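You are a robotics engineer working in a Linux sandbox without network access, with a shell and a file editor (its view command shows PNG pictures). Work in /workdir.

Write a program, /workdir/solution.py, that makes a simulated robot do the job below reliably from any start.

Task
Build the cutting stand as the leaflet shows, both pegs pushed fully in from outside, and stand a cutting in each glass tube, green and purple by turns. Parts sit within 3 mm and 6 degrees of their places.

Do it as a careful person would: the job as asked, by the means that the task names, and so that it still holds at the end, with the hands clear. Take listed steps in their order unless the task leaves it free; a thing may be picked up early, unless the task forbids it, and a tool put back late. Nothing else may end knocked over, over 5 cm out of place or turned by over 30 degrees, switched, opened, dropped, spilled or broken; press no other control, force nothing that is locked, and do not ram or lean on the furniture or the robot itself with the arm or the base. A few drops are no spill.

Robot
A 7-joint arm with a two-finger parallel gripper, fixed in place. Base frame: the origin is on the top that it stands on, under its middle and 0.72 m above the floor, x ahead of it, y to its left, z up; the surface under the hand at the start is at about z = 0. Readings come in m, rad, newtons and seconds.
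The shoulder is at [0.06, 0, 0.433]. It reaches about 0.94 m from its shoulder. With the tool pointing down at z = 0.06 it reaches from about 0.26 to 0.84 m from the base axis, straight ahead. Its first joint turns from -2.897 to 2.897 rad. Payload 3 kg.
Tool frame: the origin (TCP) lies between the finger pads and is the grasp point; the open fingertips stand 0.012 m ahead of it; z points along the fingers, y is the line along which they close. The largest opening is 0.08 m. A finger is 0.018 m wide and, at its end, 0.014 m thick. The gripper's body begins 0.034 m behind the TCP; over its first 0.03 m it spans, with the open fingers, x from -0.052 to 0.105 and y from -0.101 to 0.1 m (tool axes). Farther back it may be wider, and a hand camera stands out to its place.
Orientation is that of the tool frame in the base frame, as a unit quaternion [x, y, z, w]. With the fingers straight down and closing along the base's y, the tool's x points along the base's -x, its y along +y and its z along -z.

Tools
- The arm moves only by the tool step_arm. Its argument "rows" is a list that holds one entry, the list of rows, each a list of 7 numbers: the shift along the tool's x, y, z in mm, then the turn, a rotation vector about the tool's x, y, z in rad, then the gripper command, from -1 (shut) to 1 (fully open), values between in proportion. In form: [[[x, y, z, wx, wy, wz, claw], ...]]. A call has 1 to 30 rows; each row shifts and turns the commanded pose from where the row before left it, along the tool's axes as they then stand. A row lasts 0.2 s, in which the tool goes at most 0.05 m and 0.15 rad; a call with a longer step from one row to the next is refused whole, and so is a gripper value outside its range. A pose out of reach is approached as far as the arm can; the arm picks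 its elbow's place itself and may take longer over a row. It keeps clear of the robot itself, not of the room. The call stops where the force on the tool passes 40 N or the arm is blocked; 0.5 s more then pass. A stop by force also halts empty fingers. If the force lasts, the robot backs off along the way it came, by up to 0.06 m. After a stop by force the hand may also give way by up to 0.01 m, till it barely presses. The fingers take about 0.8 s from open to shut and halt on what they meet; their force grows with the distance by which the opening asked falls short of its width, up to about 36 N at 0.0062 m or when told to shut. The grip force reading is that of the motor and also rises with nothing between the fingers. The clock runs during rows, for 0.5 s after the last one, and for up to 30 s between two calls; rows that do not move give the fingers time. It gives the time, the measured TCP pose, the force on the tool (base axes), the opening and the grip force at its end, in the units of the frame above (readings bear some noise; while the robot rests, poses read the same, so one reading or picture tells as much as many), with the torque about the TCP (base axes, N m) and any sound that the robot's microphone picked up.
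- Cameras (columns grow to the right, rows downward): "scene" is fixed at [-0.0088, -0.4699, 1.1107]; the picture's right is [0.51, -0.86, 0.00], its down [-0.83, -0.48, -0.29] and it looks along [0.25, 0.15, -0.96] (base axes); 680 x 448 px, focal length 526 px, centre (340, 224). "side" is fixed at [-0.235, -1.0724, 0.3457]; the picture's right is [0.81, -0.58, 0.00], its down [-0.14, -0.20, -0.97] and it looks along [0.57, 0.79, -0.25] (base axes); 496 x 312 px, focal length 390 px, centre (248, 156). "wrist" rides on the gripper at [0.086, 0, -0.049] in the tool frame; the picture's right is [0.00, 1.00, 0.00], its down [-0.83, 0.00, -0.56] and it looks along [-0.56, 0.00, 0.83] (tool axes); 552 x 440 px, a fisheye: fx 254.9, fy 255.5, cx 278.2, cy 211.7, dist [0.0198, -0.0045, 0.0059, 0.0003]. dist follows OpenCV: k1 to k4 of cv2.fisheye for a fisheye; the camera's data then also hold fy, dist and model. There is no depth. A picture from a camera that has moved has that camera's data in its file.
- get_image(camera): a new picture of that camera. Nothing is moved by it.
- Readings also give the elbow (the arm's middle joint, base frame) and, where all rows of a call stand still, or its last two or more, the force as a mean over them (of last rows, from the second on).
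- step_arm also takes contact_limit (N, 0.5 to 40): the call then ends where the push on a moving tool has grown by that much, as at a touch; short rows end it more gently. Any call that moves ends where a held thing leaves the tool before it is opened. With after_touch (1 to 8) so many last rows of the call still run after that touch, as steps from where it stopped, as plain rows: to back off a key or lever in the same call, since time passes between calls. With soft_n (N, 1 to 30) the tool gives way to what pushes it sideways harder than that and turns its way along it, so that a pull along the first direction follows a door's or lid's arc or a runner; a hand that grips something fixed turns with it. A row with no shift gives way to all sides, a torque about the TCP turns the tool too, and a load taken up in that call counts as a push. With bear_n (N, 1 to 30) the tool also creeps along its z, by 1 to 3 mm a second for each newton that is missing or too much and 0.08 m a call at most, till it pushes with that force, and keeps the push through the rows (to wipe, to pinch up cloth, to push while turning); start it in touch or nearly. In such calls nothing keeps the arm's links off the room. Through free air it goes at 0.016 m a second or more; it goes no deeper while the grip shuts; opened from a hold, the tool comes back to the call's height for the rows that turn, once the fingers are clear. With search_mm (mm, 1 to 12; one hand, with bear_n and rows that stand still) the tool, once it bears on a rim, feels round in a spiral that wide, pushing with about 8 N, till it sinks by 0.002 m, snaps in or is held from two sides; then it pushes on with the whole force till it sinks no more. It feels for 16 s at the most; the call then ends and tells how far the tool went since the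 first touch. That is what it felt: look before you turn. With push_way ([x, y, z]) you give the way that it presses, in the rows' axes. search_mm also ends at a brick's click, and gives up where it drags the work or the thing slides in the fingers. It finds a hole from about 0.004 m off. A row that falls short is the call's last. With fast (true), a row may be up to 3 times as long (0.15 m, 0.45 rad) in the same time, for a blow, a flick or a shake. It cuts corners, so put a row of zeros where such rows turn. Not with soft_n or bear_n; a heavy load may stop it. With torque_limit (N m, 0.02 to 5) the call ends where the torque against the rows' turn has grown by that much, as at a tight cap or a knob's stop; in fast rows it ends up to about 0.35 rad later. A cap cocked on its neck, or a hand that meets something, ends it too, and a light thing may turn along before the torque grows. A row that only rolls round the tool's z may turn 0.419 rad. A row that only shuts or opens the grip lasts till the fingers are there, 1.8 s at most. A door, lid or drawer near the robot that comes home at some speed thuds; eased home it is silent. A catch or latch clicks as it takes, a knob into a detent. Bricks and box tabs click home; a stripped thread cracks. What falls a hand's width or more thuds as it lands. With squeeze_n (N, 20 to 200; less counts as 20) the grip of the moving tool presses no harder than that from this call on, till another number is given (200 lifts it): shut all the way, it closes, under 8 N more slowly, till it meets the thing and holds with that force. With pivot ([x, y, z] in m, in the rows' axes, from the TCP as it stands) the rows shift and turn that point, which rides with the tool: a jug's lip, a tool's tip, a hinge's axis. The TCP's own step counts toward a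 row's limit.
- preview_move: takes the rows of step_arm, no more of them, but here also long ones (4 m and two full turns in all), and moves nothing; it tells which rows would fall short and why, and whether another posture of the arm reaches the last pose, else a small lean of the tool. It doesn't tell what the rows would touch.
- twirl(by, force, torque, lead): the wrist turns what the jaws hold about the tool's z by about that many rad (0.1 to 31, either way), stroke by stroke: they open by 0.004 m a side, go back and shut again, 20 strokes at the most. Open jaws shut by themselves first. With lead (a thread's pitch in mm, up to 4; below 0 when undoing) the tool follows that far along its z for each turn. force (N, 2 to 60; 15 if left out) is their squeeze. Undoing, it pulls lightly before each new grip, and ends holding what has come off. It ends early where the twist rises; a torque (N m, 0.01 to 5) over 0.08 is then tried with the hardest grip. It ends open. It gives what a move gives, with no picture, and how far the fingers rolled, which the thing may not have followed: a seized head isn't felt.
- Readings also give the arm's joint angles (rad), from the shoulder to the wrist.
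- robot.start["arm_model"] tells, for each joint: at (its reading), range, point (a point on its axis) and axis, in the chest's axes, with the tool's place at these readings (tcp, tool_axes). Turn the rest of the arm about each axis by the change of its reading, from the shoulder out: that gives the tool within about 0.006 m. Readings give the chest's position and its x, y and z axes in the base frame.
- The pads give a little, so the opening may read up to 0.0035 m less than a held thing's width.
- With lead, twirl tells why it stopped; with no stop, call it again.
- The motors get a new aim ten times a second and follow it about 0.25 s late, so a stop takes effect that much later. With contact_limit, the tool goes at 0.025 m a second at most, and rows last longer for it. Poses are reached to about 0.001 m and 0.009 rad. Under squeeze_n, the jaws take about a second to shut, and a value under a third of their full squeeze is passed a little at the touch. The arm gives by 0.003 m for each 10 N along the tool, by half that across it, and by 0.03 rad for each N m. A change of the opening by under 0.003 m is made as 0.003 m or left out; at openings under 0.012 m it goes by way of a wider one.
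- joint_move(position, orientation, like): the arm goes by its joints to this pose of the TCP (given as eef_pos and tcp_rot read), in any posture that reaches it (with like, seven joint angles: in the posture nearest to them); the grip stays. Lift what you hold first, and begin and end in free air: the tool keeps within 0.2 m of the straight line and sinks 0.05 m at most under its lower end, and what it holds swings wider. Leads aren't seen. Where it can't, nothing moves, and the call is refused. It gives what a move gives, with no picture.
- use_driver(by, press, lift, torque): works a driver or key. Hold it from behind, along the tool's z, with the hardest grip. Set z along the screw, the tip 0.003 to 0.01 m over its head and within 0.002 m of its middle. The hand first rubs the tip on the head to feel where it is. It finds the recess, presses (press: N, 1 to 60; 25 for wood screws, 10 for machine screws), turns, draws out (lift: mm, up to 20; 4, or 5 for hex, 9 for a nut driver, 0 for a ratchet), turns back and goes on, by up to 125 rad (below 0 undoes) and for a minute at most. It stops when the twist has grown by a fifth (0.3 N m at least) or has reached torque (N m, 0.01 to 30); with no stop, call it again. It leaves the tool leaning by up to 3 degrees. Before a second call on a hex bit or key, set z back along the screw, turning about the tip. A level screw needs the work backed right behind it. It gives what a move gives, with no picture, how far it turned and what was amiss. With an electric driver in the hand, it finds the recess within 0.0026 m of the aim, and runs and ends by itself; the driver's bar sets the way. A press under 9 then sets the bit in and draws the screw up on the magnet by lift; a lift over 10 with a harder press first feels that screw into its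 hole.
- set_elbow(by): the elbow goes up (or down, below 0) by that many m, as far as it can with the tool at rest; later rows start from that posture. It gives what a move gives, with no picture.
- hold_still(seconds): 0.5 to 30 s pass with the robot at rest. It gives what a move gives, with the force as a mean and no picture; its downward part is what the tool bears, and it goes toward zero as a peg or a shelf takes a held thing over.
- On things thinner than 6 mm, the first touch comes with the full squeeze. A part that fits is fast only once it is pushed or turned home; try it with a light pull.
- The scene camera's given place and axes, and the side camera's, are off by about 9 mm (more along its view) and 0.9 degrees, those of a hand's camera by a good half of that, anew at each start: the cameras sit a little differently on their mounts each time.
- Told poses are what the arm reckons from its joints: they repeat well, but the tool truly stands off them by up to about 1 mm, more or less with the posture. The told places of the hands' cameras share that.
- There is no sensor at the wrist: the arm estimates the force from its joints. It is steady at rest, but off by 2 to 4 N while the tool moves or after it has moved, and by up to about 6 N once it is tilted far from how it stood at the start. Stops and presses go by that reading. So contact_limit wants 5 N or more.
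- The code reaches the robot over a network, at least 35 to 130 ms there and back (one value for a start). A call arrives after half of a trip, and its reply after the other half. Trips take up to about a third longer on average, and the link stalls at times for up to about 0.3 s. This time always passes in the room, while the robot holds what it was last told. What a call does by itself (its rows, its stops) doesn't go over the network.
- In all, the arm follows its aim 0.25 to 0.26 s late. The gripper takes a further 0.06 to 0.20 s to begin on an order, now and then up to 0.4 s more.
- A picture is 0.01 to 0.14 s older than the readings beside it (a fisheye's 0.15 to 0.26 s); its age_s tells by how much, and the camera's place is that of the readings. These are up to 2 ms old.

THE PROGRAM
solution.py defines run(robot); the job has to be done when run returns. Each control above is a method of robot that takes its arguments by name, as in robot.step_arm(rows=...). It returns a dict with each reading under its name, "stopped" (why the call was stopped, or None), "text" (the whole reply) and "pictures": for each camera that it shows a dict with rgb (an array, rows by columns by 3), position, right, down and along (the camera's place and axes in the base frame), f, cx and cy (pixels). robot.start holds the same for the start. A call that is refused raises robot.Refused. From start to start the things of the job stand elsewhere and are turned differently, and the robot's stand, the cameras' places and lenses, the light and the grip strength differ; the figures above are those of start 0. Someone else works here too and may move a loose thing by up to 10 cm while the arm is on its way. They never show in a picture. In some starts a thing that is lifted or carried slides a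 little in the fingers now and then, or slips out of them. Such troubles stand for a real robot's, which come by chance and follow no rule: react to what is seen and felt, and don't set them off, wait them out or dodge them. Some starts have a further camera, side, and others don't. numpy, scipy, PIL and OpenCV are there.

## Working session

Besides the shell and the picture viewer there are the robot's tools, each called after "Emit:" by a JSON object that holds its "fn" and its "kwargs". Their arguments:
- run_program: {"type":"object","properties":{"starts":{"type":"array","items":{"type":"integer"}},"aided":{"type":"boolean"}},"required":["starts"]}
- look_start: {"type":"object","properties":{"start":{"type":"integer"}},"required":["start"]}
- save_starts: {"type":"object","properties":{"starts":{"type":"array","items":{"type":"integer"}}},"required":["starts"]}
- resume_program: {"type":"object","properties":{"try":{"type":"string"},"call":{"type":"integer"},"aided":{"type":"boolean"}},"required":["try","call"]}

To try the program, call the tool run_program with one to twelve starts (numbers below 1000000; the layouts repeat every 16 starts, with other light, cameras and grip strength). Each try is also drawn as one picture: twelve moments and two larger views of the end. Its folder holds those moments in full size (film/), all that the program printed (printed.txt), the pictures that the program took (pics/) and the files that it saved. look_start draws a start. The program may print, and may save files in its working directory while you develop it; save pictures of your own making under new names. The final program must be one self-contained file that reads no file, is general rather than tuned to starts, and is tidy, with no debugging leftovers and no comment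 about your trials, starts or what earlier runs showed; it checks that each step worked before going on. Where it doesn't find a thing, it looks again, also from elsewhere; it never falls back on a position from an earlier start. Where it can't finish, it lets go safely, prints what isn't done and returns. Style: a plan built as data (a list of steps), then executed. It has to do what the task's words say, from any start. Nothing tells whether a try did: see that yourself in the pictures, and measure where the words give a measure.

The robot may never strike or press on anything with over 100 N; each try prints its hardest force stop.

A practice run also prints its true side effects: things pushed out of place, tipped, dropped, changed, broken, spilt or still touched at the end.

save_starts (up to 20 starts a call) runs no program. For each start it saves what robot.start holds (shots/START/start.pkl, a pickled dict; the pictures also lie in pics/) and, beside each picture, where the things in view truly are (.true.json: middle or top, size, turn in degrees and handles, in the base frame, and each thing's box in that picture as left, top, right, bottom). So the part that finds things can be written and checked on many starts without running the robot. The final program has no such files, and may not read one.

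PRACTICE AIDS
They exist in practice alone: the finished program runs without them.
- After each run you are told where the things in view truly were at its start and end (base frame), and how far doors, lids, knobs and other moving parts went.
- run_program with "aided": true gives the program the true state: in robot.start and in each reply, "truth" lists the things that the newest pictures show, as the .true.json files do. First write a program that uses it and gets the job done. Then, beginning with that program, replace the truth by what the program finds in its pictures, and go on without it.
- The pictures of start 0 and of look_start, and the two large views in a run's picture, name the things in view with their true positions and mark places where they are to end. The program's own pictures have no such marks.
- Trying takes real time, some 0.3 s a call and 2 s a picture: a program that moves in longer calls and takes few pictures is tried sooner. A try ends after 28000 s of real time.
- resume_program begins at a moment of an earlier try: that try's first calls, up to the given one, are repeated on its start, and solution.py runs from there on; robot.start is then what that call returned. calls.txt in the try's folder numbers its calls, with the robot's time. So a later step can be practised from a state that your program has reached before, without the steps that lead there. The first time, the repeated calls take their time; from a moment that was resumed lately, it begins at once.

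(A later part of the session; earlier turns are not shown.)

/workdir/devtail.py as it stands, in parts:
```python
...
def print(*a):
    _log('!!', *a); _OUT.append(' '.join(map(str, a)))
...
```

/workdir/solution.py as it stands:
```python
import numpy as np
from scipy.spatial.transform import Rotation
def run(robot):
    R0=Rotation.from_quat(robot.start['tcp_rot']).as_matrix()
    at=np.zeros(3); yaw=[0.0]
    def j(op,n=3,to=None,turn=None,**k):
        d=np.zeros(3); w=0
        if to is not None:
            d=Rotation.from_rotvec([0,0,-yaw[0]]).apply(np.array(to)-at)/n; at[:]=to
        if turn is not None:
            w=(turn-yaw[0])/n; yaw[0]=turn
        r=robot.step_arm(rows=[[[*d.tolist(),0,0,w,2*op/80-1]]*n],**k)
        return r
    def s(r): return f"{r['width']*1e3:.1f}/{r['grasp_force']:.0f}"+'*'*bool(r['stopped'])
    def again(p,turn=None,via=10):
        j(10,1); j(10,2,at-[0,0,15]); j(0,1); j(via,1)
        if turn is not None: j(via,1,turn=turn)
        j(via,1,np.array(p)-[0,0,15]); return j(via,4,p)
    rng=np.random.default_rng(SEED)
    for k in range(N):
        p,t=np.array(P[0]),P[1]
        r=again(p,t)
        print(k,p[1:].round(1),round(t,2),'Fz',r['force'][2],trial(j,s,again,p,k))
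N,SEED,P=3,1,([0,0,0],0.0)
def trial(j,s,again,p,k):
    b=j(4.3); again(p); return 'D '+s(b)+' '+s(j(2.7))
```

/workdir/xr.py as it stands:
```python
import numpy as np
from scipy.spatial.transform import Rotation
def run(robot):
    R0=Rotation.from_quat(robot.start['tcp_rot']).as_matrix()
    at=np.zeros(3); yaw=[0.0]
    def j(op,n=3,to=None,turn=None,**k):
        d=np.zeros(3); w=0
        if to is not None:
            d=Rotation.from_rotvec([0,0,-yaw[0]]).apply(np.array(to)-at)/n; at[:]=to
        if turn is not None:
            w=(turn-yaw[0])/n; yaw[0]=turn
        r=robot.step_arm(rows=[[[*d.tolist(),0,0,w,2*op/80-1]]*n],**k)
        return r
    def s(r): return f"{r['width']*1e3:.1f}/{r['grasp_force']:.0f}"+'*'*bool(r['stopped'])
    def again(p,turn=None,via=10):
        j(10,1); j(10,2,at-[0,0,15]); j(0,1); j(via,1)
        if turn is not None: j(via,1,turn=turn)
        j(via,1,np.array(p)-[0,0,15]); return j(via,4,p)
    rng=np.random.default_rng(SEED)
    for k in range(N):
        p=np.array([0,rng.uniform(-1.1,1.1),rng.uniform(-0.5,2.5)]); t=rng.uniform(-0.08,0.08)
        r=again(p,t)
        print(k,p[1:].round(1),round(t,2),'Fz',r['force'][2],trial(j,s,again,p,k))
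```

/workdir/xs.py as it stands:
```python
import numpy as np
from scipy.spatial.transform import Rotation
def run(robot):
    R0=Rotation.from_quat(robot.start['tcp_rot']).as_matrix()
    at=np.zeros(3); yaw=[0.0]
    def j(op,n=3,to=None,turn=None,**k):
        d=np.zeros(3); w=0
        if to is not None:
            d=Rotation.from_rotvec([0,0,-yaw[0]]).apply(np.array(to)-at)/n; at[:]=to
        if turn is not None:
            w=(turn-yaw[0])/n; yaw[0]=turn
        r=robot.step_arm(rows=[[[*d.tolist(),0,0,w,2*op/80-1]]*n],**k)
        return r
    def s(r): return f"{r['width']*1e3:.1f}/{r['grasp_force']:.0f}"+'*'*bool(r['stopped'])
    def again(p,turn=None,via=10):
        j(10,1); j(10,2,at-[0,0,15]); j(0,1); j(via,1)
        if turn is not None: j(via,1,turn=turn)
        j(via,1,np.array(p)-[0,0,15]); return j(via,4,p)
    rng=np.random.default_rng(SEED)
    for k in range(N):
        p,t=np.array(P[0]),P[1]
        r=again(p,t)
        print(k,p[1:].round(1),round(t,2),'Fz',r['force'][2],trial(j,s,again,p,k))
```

Emit:
{"fn": "resume_program", "kwargs": {"try": "054_start20011", "call": 603}}

```text
start 20011: the program ran to its end; ended at 1549 s after 465 calls; force stops 2, the hardest at 40 N; side effects: cs cutting3 broken; cs cutting3 is still touched; picture: runs/059_start20011/film.png
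truly, at the start (base frame, m): cutting stand base middle [0.319, 0.381, 0.011], turned 86.0 degrees; stand end middle [0.198, 0.142, 0.067], turned 85.0 degrees; cross peg middle [0.394, 0.122, 0.015], turned -66.0 degrees; stand end middle [0.278, 0.134, 0.067], turned 85.0 degrees; cross peg middle [0.35, 0.126, 0.015], turned -66.0 degrees; lower rail middle [0.274, 0.044, 0.02], turned 175.0 degrees; top rail middle [0.266, -0.043, 0.02], turned 175.0 degrees; glass tube middle [0.336, 0.591, 0.066], turned 92.0 degrees; mint cutting middle [0.219, 0.587, 0.086], turned 92.0 degrees; glass tube middle [0.334, 0.641, 0.066], turned 92.0 degrees; inch plant cutting middle [0.214, 0.736, 0.086], turned 92.0 degrees; glass tube middle [0.332, 0.691, 0.066], turned 92.0 degrees; mint cutting middle [0.217, 0.637, 0.086], turned 92.0 degrees; glass tube middle [0.331, 0.741, 0.066], turned 92.0 degrees; inch plant cutting middle [0.291, 0.772, 0.012], turned 177.0 degrees; glass tube middle [0.329, 0.791, 0.066], turned 92.0 degrees
truly, at the end (base frame, m): cutting stand base middle [0.309, 0.36, 0.011], turned 103.0 degrees; stand end middle [0.337, 0.246, 0.063], turned 103.0 degrees; cross peg middle [0.337, 0.243, 0.106], turned -78.0 degrees; stand end middle [0.282, 0.475, 0.063], turned 104.0 degrees; cross peg middle [0.281, 0.479, 0.106], turned 115.0 degrees; lower rail middle [0.309, 0.361, 0.051], turned -77.0 degrees; top rail middle [0.309, 0.361, 0.093], turned -77.0 degrees; glass tube middle [0.301, 0.4, 0.075], turned -17.0 degrees; mint cutting middle [0.292, 0.435, 0.102], turned -94.0 degrees; glass tube middle [0.291, 0.439, 0.075], turned -11.0 degrees; inch plant cutting middle [0.297, 0.402, 0.102], turned 124.0 degrees; glass tube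 middle [0.309, 0.361, 0.075], turned -62.0 degrees; mint cutting middle [0.309, 0.363, 0.102], turned -164.0 degrees; glass tube middle [0.319, 0.322, 0.075], turned 164.0 degrees; inch plant cutting middle [0.248, 0.756, 0.012], turned 163.0 degrees; glass tube middle [0.327, 0.283, 0.075], turned -46.0 degrees
0 [0.  2.4] -0.06 Fz 4.0 A 2.3/30*
1 [1.  0.4] -0.01 Fz 0.1 E 4.0/7
2 [0.7 0.7] 0.01 Fz -0.5 D 4.9/3 4.1/7
3 [-1.   1.8] 0.01 Fz 0.6 A 4.1/7
4 [-0.4  1.9] -0.03 Fz 4.5 E 4.0/6
5 [-0.1 -0.1] -0.02 Fz 0.8 D 4.3/2 3.8/5
6 [-0.7  0.3] 0.04 Fz 0.1 A 4.1/8
7 [-0.5  1. ] 0.08 Fz 4.0 E 4.1/8
8 [1.  1.7] 0.01 Fz 0.2 D 4.3/1 3.6/6
9 [-0.5 -0. ] 0.08 Fz 0.4 A 2.0/0*
10 [ 0.  -0.2] 0.02 Fz 0.8 E 2.0/0
11 [0.6 1.3] 0.07 Fz 0.7 D 4.1/1 3.6/5
12 [-1.   1.1] -0.01 Fz 0.7 A 3.4/5
13 [-1.   1.4] 0.06 Fz 1.1 E 3.8/6
14 [0.2 0.3] 0.05 Fz 1.6 D 4.1/1 2.2/0
15 [0. 1.] 0.04 Fz 0.8 A 3.6/5
16 [-0.8  2. ] 0.03 Fz 0.2 E 3.8/6
17 [0.6 0.1] 0.05 Fz 0.6 D 4.1/1 2.2/1
18 [-0.7 -0.3] 0.06 Fz 0.5 A 2.0/0*
19 [0.8 2.1] -0.0 Fz 1.1 E 3.8/6
20 [-0.5 -0.5] 0.02 Fz 0.3 D 4.0/0 2.2/0
21 [0.5 2. ] -0.03 Fz 0.5 A 3.6/6
22 [-0.6  1.4] 0.05 Fz 0.5 E 3.8/6
23 [ 1. -0.] -0.0 Fz 0.2 D 4.1/1 3.4/6
24 [0.9 0.8] 0.01 Fz 1.4 A 3.6/6
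25 [-1.   1.5] 0.07 Fz 0.1 E 4.0/6
26 [0.7 2.2] 0.03 Fz 1.4 D 4.3/1 3.6/5
27 [-0.6  1.8] -0.05 Fz 0.5 A 3.6/5
28 [ 0.7 -0.3] 0.05 Fz 0.0 E 3.6/5
29 [-0.7  0.6] -0.03 Fz 1.1 D 4.3/1 3.6/6
30 [0.4 0. ] -0.02 Fz -0.6 A 3.6/5
31 [-1.1  0.3] -0.01 Fz 0.5 E 3.8/6
32 [-0.9  1.4] -0.02 Fz 1.1 D 4.3/0 3.6/5
33 [0.5 1.5] -0.01 Fz -0.3 A 3.6/6
34 [0.8 1.4] 0.05 Fz 0.9 E 3.8/6
35 [-0.3  1.1] -0.05 Fz 0.2 D 4.3/1 3.6/6
36 [1.1 0.2] -0.04 Fz 1.2 A 3.6/6
37 [-0.9  0.3] 0.04 Fz 1.1 E 4.0/7
38 [ 0.4 -0.1] -0.02 Fz -0.7 D 4.3/1 3.6/5
39 [-0.2  1.5] -0.01 Fz 0.1 A 3.6/5
40 [0.2 2. ] 0.04 Fz 0.9 E 3.8/6
41 [-0.3  0.8] -0.02 Fz 0.9 D 4.3/1 3.6/5
42 [-0.9  0.1] -0.03 Fz 0.4 A 3.6/5
43 [-0.4  0.4] 0.01 Fz 1.6 E 3.8/6
44 [1.  1.8] 0.05 Fz 1.5 D 4.3/2 3.6/6
```

```bash
cd /workdir; cat xr.py | sed 's/        p=np.array.*/        p,t=np.array(P[0]),P[1]/' > xs.py; cat xs.py > solution.py; cat >> solution.py <<'E'
N,SEED,P=3,1,([0,0,0],0.0)
def trial(j,s,again,p,k):
    b=j(4.3); again(p); return 'D '+s(b)+' '+s(j(2.7))
E
```

```text
(no output)
```

Emit:
{"fn": "resume_program", "kwargs": {"try": "054_start20011", "call": 603}}

```text
start 20011: the program ran to its end; ended at 1122 s after 45 calls; force stops 0; side effects: cs cutting3 broken; cs cutting3 is still touched; picture: runs/060_start20011/film.png
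truly, at the start (base frame, m): cutting stand base middle [0.319, 0.381, 0.011], turned 86.0 degrees; stand end middle [0.198, 0.142, 0.067], turned 85.0 degrees; cross peg middle [0.394, 0.122, 0.015], turned -66.0 degrees; stand end middle [0.278, 0.134, 0.067], turned 85.0 degrees; cross peg middle [0.35, 0.126, 0.015], turned -66.0 degrees; lower rail middle [0.274, 0.044, 0.02], turned 175.0 degrees; top rail middle [0.266, -0.043, 0.02], turned 175.0 degrees; glass tube middle [0.336, 0.591, 0.066], turned 92.0 degrees; mint cutting middle [0.219, 0.587, 0.086], turned 92.0 degrees; glass tube middle [0.334, 0.641, 0.066], turned 92.0 degrees; inch plant cutting middle [0.214, 0.736, 0.086], turned 92.0 degrees; glass tube middle [0.332, 0.691, 0.066], turned 92.0 degrees; mint cutting middle [0.217, 0.637, 0.086], turned 92.0 degrees; glass tube middle [0.331, 0.741, 0.066], turned 92.0 degrees; inch plant cutting middle [0.291, 0.772, 0.012], turned 177.0 degrees; glass tube middle [0.329, 0.791, 0.066], turned 92.0 degrees
truly, at the end (base frame, m): cutting stand base middle [0.309, 0.36, 0.011], turned 103.0 degrees; stand end middle [0.337, 0.246, 0.063], turned 103.0 degrees; cross peg middle [0.337, 0.243, 0.106], turned -78.0 degrees; stand end middle [0.282, 0.475, 0.063], turned 104.0 degrees; cross peg middle [0.281, 0.479, 0.106], turned 115.0 degrees; lower rail middle [0.309, 0.361, 0.051], turned -77.0 degrees; top rail middle [0.309, 0.361, 0.093], turned -77.0 degrees; glass tube middle [0.301, 0.4, 0.075], turned -17.0 degrees; mint cutting middle [0.292, 0.435, 0.102], turned -94.0 degrees; glass tube middle [0.291, 0.439, 0.075], turned -11.0 degrees; inch plant cutting middle [0.297, 0.402, 0.102], turned 124.0 degrees; glass tube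 middle [0.309, 0.361, 0.075], turned -62.0 degrees; mint cutting middle [0.309, 0.363, 0.102], turned -164.0 degrees; glass tube middle [0.319, 0.322, 0.075], turned 164.0 degrees; inch plant cutting middle [0.247, 0.757, 0.012], turned 166.0 degrees; glass tube middle [0.327, 0.283, 0.075], turned -46.0 degrees
0 [0 0] 0.0 Fz 0.7 D 5.2/4 2.3/30*
1 [0 0] 0.0 Fz 0.1 D 4.3/2 3.6/5
2 [0 0] 0.0 Fz 0.3 D 4.3/1 3.6/6
```

```bash
cd /workdir && cat ov.py | head -30; ./py ov.py 054_start20011 z2 k2 raw 599 604 613 && python -c "
from PIL import Image; print(Image.open('v/ov.png').size)"
```

```text
from dev import *
run=sys.argv[1]; ims=[]; zoom=2; crop=None; cols=2; raw=False
for a in sys.argv[2:]:
    if a[0]=='z': zoom=int(a[1:]); continue
    if a[0]=='c': crop=list(map(int,a[1:].split(','))); continue
    if a[0]=='k': cols=int(a[1:]); continue
    if a=='raw': raw=not raw; continue
    if a[0]=='@': run=a[1:]; continue
    v,B=state_at(run,int(a))
    sh=[b for b in B if b.kind in('base','end','rail','peg','tube','cutting','board','tray')]
    im=np.ascontiguousarray(draw(v,[] if raw else sh,[b for b in B if b not in sh],zoom,gain=min(2.5,110/np.median(v.rgb)),crop=crop))
    cv2.putText(im,a,(8,25),0,.8,(255,255,0),2); ims.append(im)
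save(tile(ims,cols),'ov')
(2208, 1760)
```

View /workdir/v/ov.png

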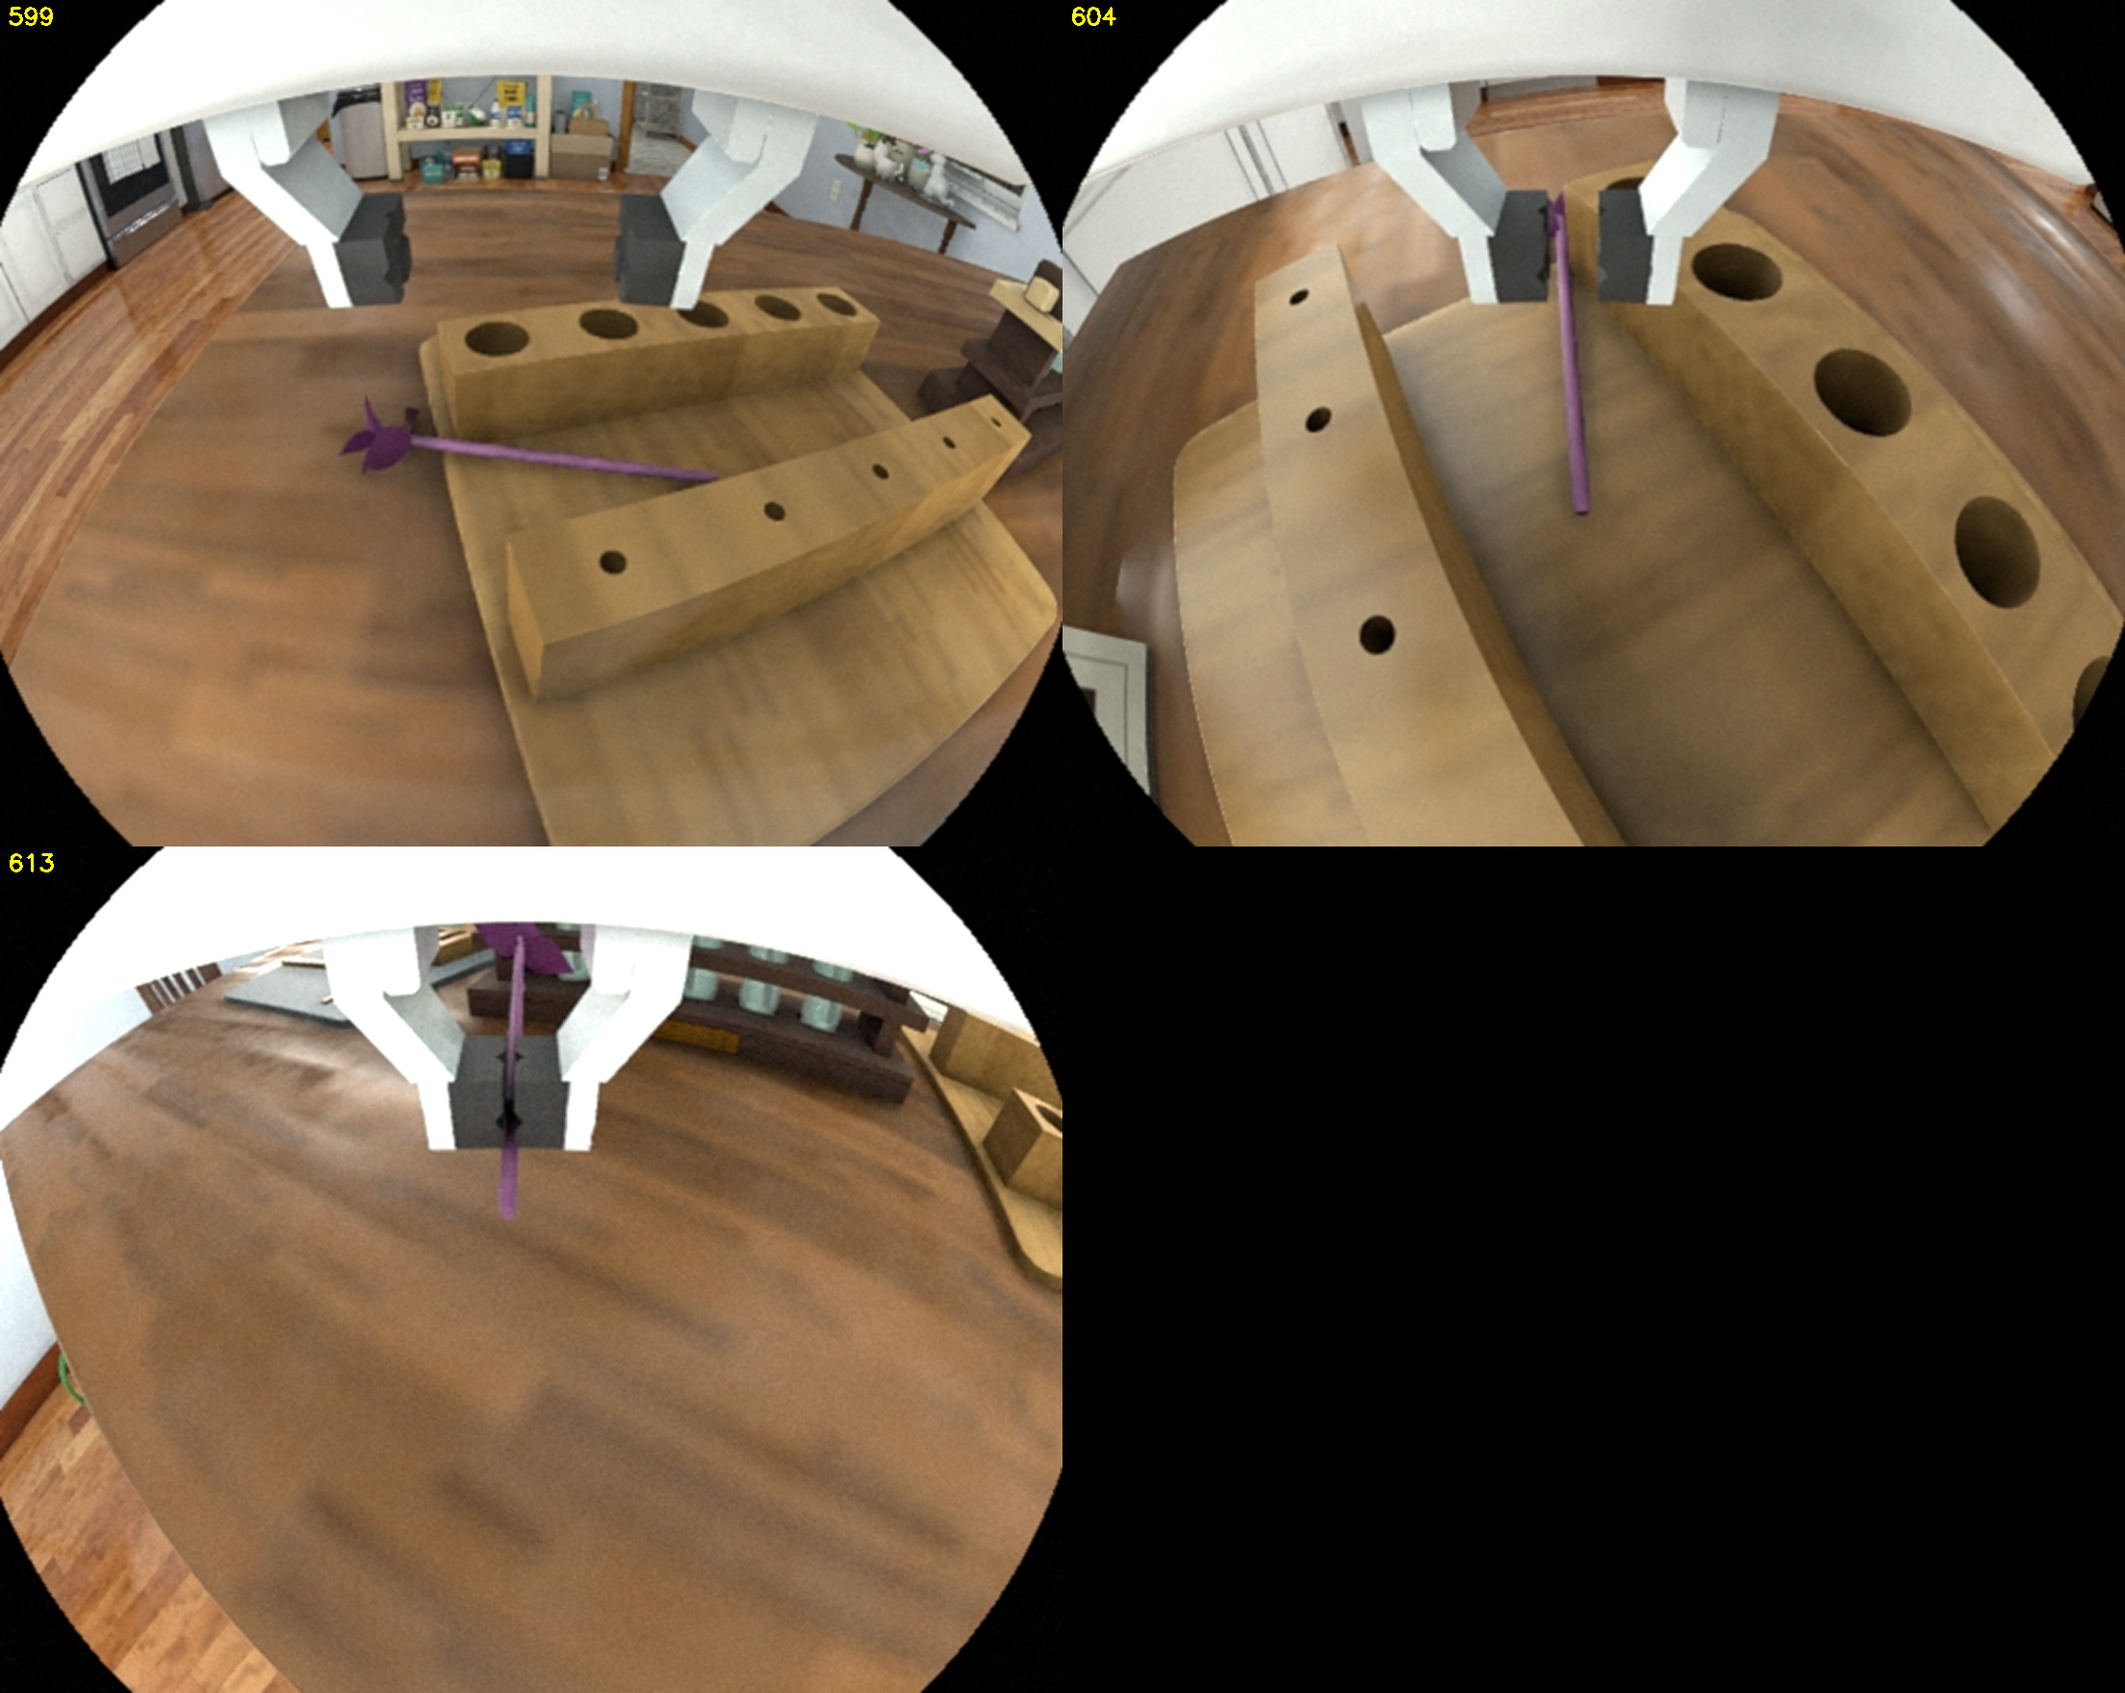

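```bash
cd /workdir; cat xs.py > solution.py; cat >> solution.py <<'E'
N,SEED,P=4,1,([0,0,0],0.0)
def trial(j,s,again,p,k):
    return 'E '+s(j(2.99))
E
```

```text
(no output)
```

Emit:
{"fn": "resume_program", "kwargs": {"try": "054_start20011", "call": 603}}

```text
start 20011: the program ran to its end; ended at 1107 s after 32 calls; force stops 1, the hardest at 40 N; side effects: cs cutting3 broken; cs cutting3 is still touched; picture: runs/061_start20011/film.png
truly, at the start (base frame, m): cutting stand base middle [0.319, 0.381, 0.011], turned 86.0 degrees; stand end middle [0.198, 0.142, 0.067], turned 85.0 degrees; cross peg middle [0.394, 0.122, 0.015], turned -66.0 degrees; stand end middle [0.278, 0.134, 0.067], turned 85.0 degrees; cross peg middle [0.35, 0.126, 0.015], turned -66.0 degrees; lower rail middle [0.274, 0.044, 0.02], turned 175.0 degrees; top rail middle [0.266, -0.043, 0.02], turned 175.0 degrees; glass tube middle [0.336, 0.591, 0.066], turned 92.0 degrees; mint cutting middle [0.219, 0.587, 0.086], turned 92.0 degrees; glass tube middle [0.334, 0.641, 0.066], turned 92.0 degrees; inch plant cutting middle [0.214, 0.736, 0.086], turned 92.0 degrees; glass tube middle [0.332, 0.691, 0.066], turned 92.0 degrees; mint cutting middle [0.217, 0.637, 0.086], turned 92.0 degrees; glass tube middle [0.331, 0.741, 0.066], turned 92.0 degrees; inch plant cutting middle [0.291, 0.772, 0.012], turned 177.0 degrees; glass tube middle [0.329, 0.791, 0.066], turned 92.0 degrees
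truly, at the end (base frame, m): cutting stand base middle [0.309, 0.36, 0.011], turned 103.0 degrees; stand end middle [0.337, 0.246, 0.063], turned 103.0 degrees; cross peg middle [0.337, 0.243, 0.106], turned -78.0 degrees; stand end middle [0.282, 0.475, 0.063], turned 104.0 degrees; cross peg middle [0.281, 0.479, 0.106], turned 115.0 degrees; lower rail middle [0.309, 0.361, 0.051], turned -77.0 degrees; top rail middle [0.309, 0.361, 0.093], turned -77.0 degrees; glass tube middle [0.301, 0.4, 0.075], turned -17.0 degrees; mint cutting middle [0.292, 0.435, 0.102], turned -94.0 degrees; glass tube middle [0.291, 0.439, 0.075], turned -11.0 degrees; inch plant cutting middle [0.297, 0.402, 0.102], turned 124.0 degrees; glass tube middle [0.309, 0.361, 0.075], turned -62.0 degrees; mint cutting middle [0.309, 0.363, 0.102], turned -164.0 degrees; glass tube middle [0.319, 0.322, 0.075], turned 164.0 degrees; inch plant cutting middle [0.248, 0.76, 0.013], turned 165.0 degrees; glass tube middle [0.327, 0.283, 0.075], turned -46.0 degrees
0 [0 0] 0.0 Fz 0.7 E 4.5/8
1 [0 0] 0.0 Fz 2.5 E 4.1/7
2 [0 0] 0.0 Fz 1.1 E 4.3/7
3 [0 0] 0.0 Fz 3.9 E 2.5/30*
```

```bash
cd /workdir && cat > solution.py <<'E'
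import numpy as np
def run(robot):
    def j(op,n=3,d=(0,0,0),**k):
        r=robot.step_arm(rows=[[[*d,0,0,0,2*op/80-1]]*n],**k)
        return round(r['width']*1e3,1)
    j(10,10,(0,0,-10))
    for via in (10,9.5,10.5,11.5,16,15,17):
        print(via,' '.join(f"{x}:"+'>'.join(str(j(op,1+2*(op<20))) for op in (80,via,x))[5:] for x in (2.7,3.2,3.5,3.7,3.9,3.9,4.1,4.3)))
E
```

```text
(no output)
```

Emit:
{"fn": "resume_program", "kwargs": {"try": "054_start20011", "call": 603}}

```text
start 20011: the program ran to its end; ended at 1339 s after 169 calls; force stops 0; side effects: none; picture: runs/062_start20011/film.png
truly, at the start (base frame, m): cutting stand base middle [0.319, 0.381, 0.011], turned 86.0 degrees; stand end middle [0.198, 0.142, 0.067], turned 85.0 degrees; cross peg middle [0.394, 0.122, 0.015], turned -66.0 degrees; stand end middle [0.278, 0.134, 0.067], turned 85.0 degrees; cross peg middle [0.35, 0.126, 0.015], turned -66.0 degrees; lower rail middle [0.274, 0.044, 0.02], turned 175.0 degrees; top rail middle [0.266, -0.043, 0.02], turned 175.0 degrees; glass tube middle [0.336, 0.591, 0.066], turned 92.0 degrees; mint cutting middle [0.219, 0.587, 0.086], turned 92.0 degrees; glass tube middle [0.334, 0.641, 0.066], turned 92.0 degrees; inch plant cutting middle [0.214, 0.736, 0.086], turned 92.0 degrees; glass tube middle [0.332, 0.691, 0.066], turned 92.0 degrees; mint cutting middle [0.217, 0.637, 0.086], turned 92.0 degrees; glass tube middle [0.331, 0.741, 0.066], turned 92.0 degrees; inch plant cutting middle [0.291, 0.772, 0.012], turned 177.0 degrees; glass tube middle [0.329, 0.791, 0.066], turned 92.0 degrees
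truly, at the end (base frame, m): cutting stand base middle [0.309, 0.36, 0.011], turned 103.0 degrees; stand end middle [0.337, 0.246, 0.063], turned 103.0 degrees; cross peg middle [0.337, 0.243, 0.106], turned -78.0 degrees; stand end middle [0.282, 0.475, 0.063], turned 104.0 degrees; cross peg middle [0.281, 0.479, 0.106], turned 115.0 degrees; lower rail middle [0.309, 0.361, 0.051], turned -77.0 degrees; top rail middle [0.309, 0.361, 0.093], turned -77.0 degrees; glass tube middle [0.301, 0.4, 0.075], turned -17.0 degrees; mint cutting middle [0.292, 0.435, 0.102], turned -94.0 degrees; glass tube middle [0.291, 0.439, 0.075], turned -11.0 degrees; inch plant cutting middle [0.297, 0.402, 0.102], turned 124.0 degrees; glass tube middle [0.309, 0.361, 0.075], turned -62.0 degrees; mint cutting middle [0.309, 0.363, 0.102], turned -164.0 degrees; glass tube middle [0.319, 0.322, 0.075], turned 164.0 degrees; inch plant cutting middle [0.243, 0.762, 0.012], turned 170.0 degrees; glass tube middle [0.327, 0.283, 0.075], turned -46.0 degrees
10 2.7:9.5>3.2 3.2:9.4>2.9 3.5:10.3>2.5 3.7:10.1>4.1 3.9:10.1>4.1 3.9:10.4>4.9 4.1:10.3>4.3 4.3:9.5>4.7
9.5 2.7:9.4>2.7 3.2:10.1>2.2 3.5:9.4>2.9 3.7:10.3>4.5 3.9:9.5>4.3 3.9:9.5>3.2 4.1:10.1>4.1 4.3:10.1>4.1
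10.5 2.7:10.4>2.9 3.2:10.3>2.3 3.5:11.0>3.8 3.7:10.6>3.2 3.9:10.6>3.2 3.9:10.6>3.2 4.1:10.4>4.9 4.3:10.1>4.1
11.5 2.7:12.1>2.0 3.2:11.2>2.2 3.5:11.9>3.8 3.7:11.3>4.7 3.9:12.1>4.0 3.9:11.3>4.7 4.1:12.1>4.0 4.3:11.7>3.2
16 2.7:16.4>2.5 3.2:16.4>2.9 3.5:16.4>2.9 3.7:16.0>4.0 3.9:15.7>3.2 3.9:16.2>4.3 4.1:15.7>3.2 4.3:16.4>4.7
15 2.7:14.6>3.2 3.2:15.1>2.5 3.5:14.8>3.2 3.7:14.8>3.6 3.9:15.5>4.9 3.9:14.9>3.8 4.1:15.3>4.7 4.3:14.8>3.6
17 2.7:17.5>2.9 3.2:17.1>2.2 3.5:16.6>3.2 3.7:17.1>4.1 3.9:16.9>4.0 3.9:16.7>3.2 4.1:16.6>3.1 4.3:17.3>4.7
```

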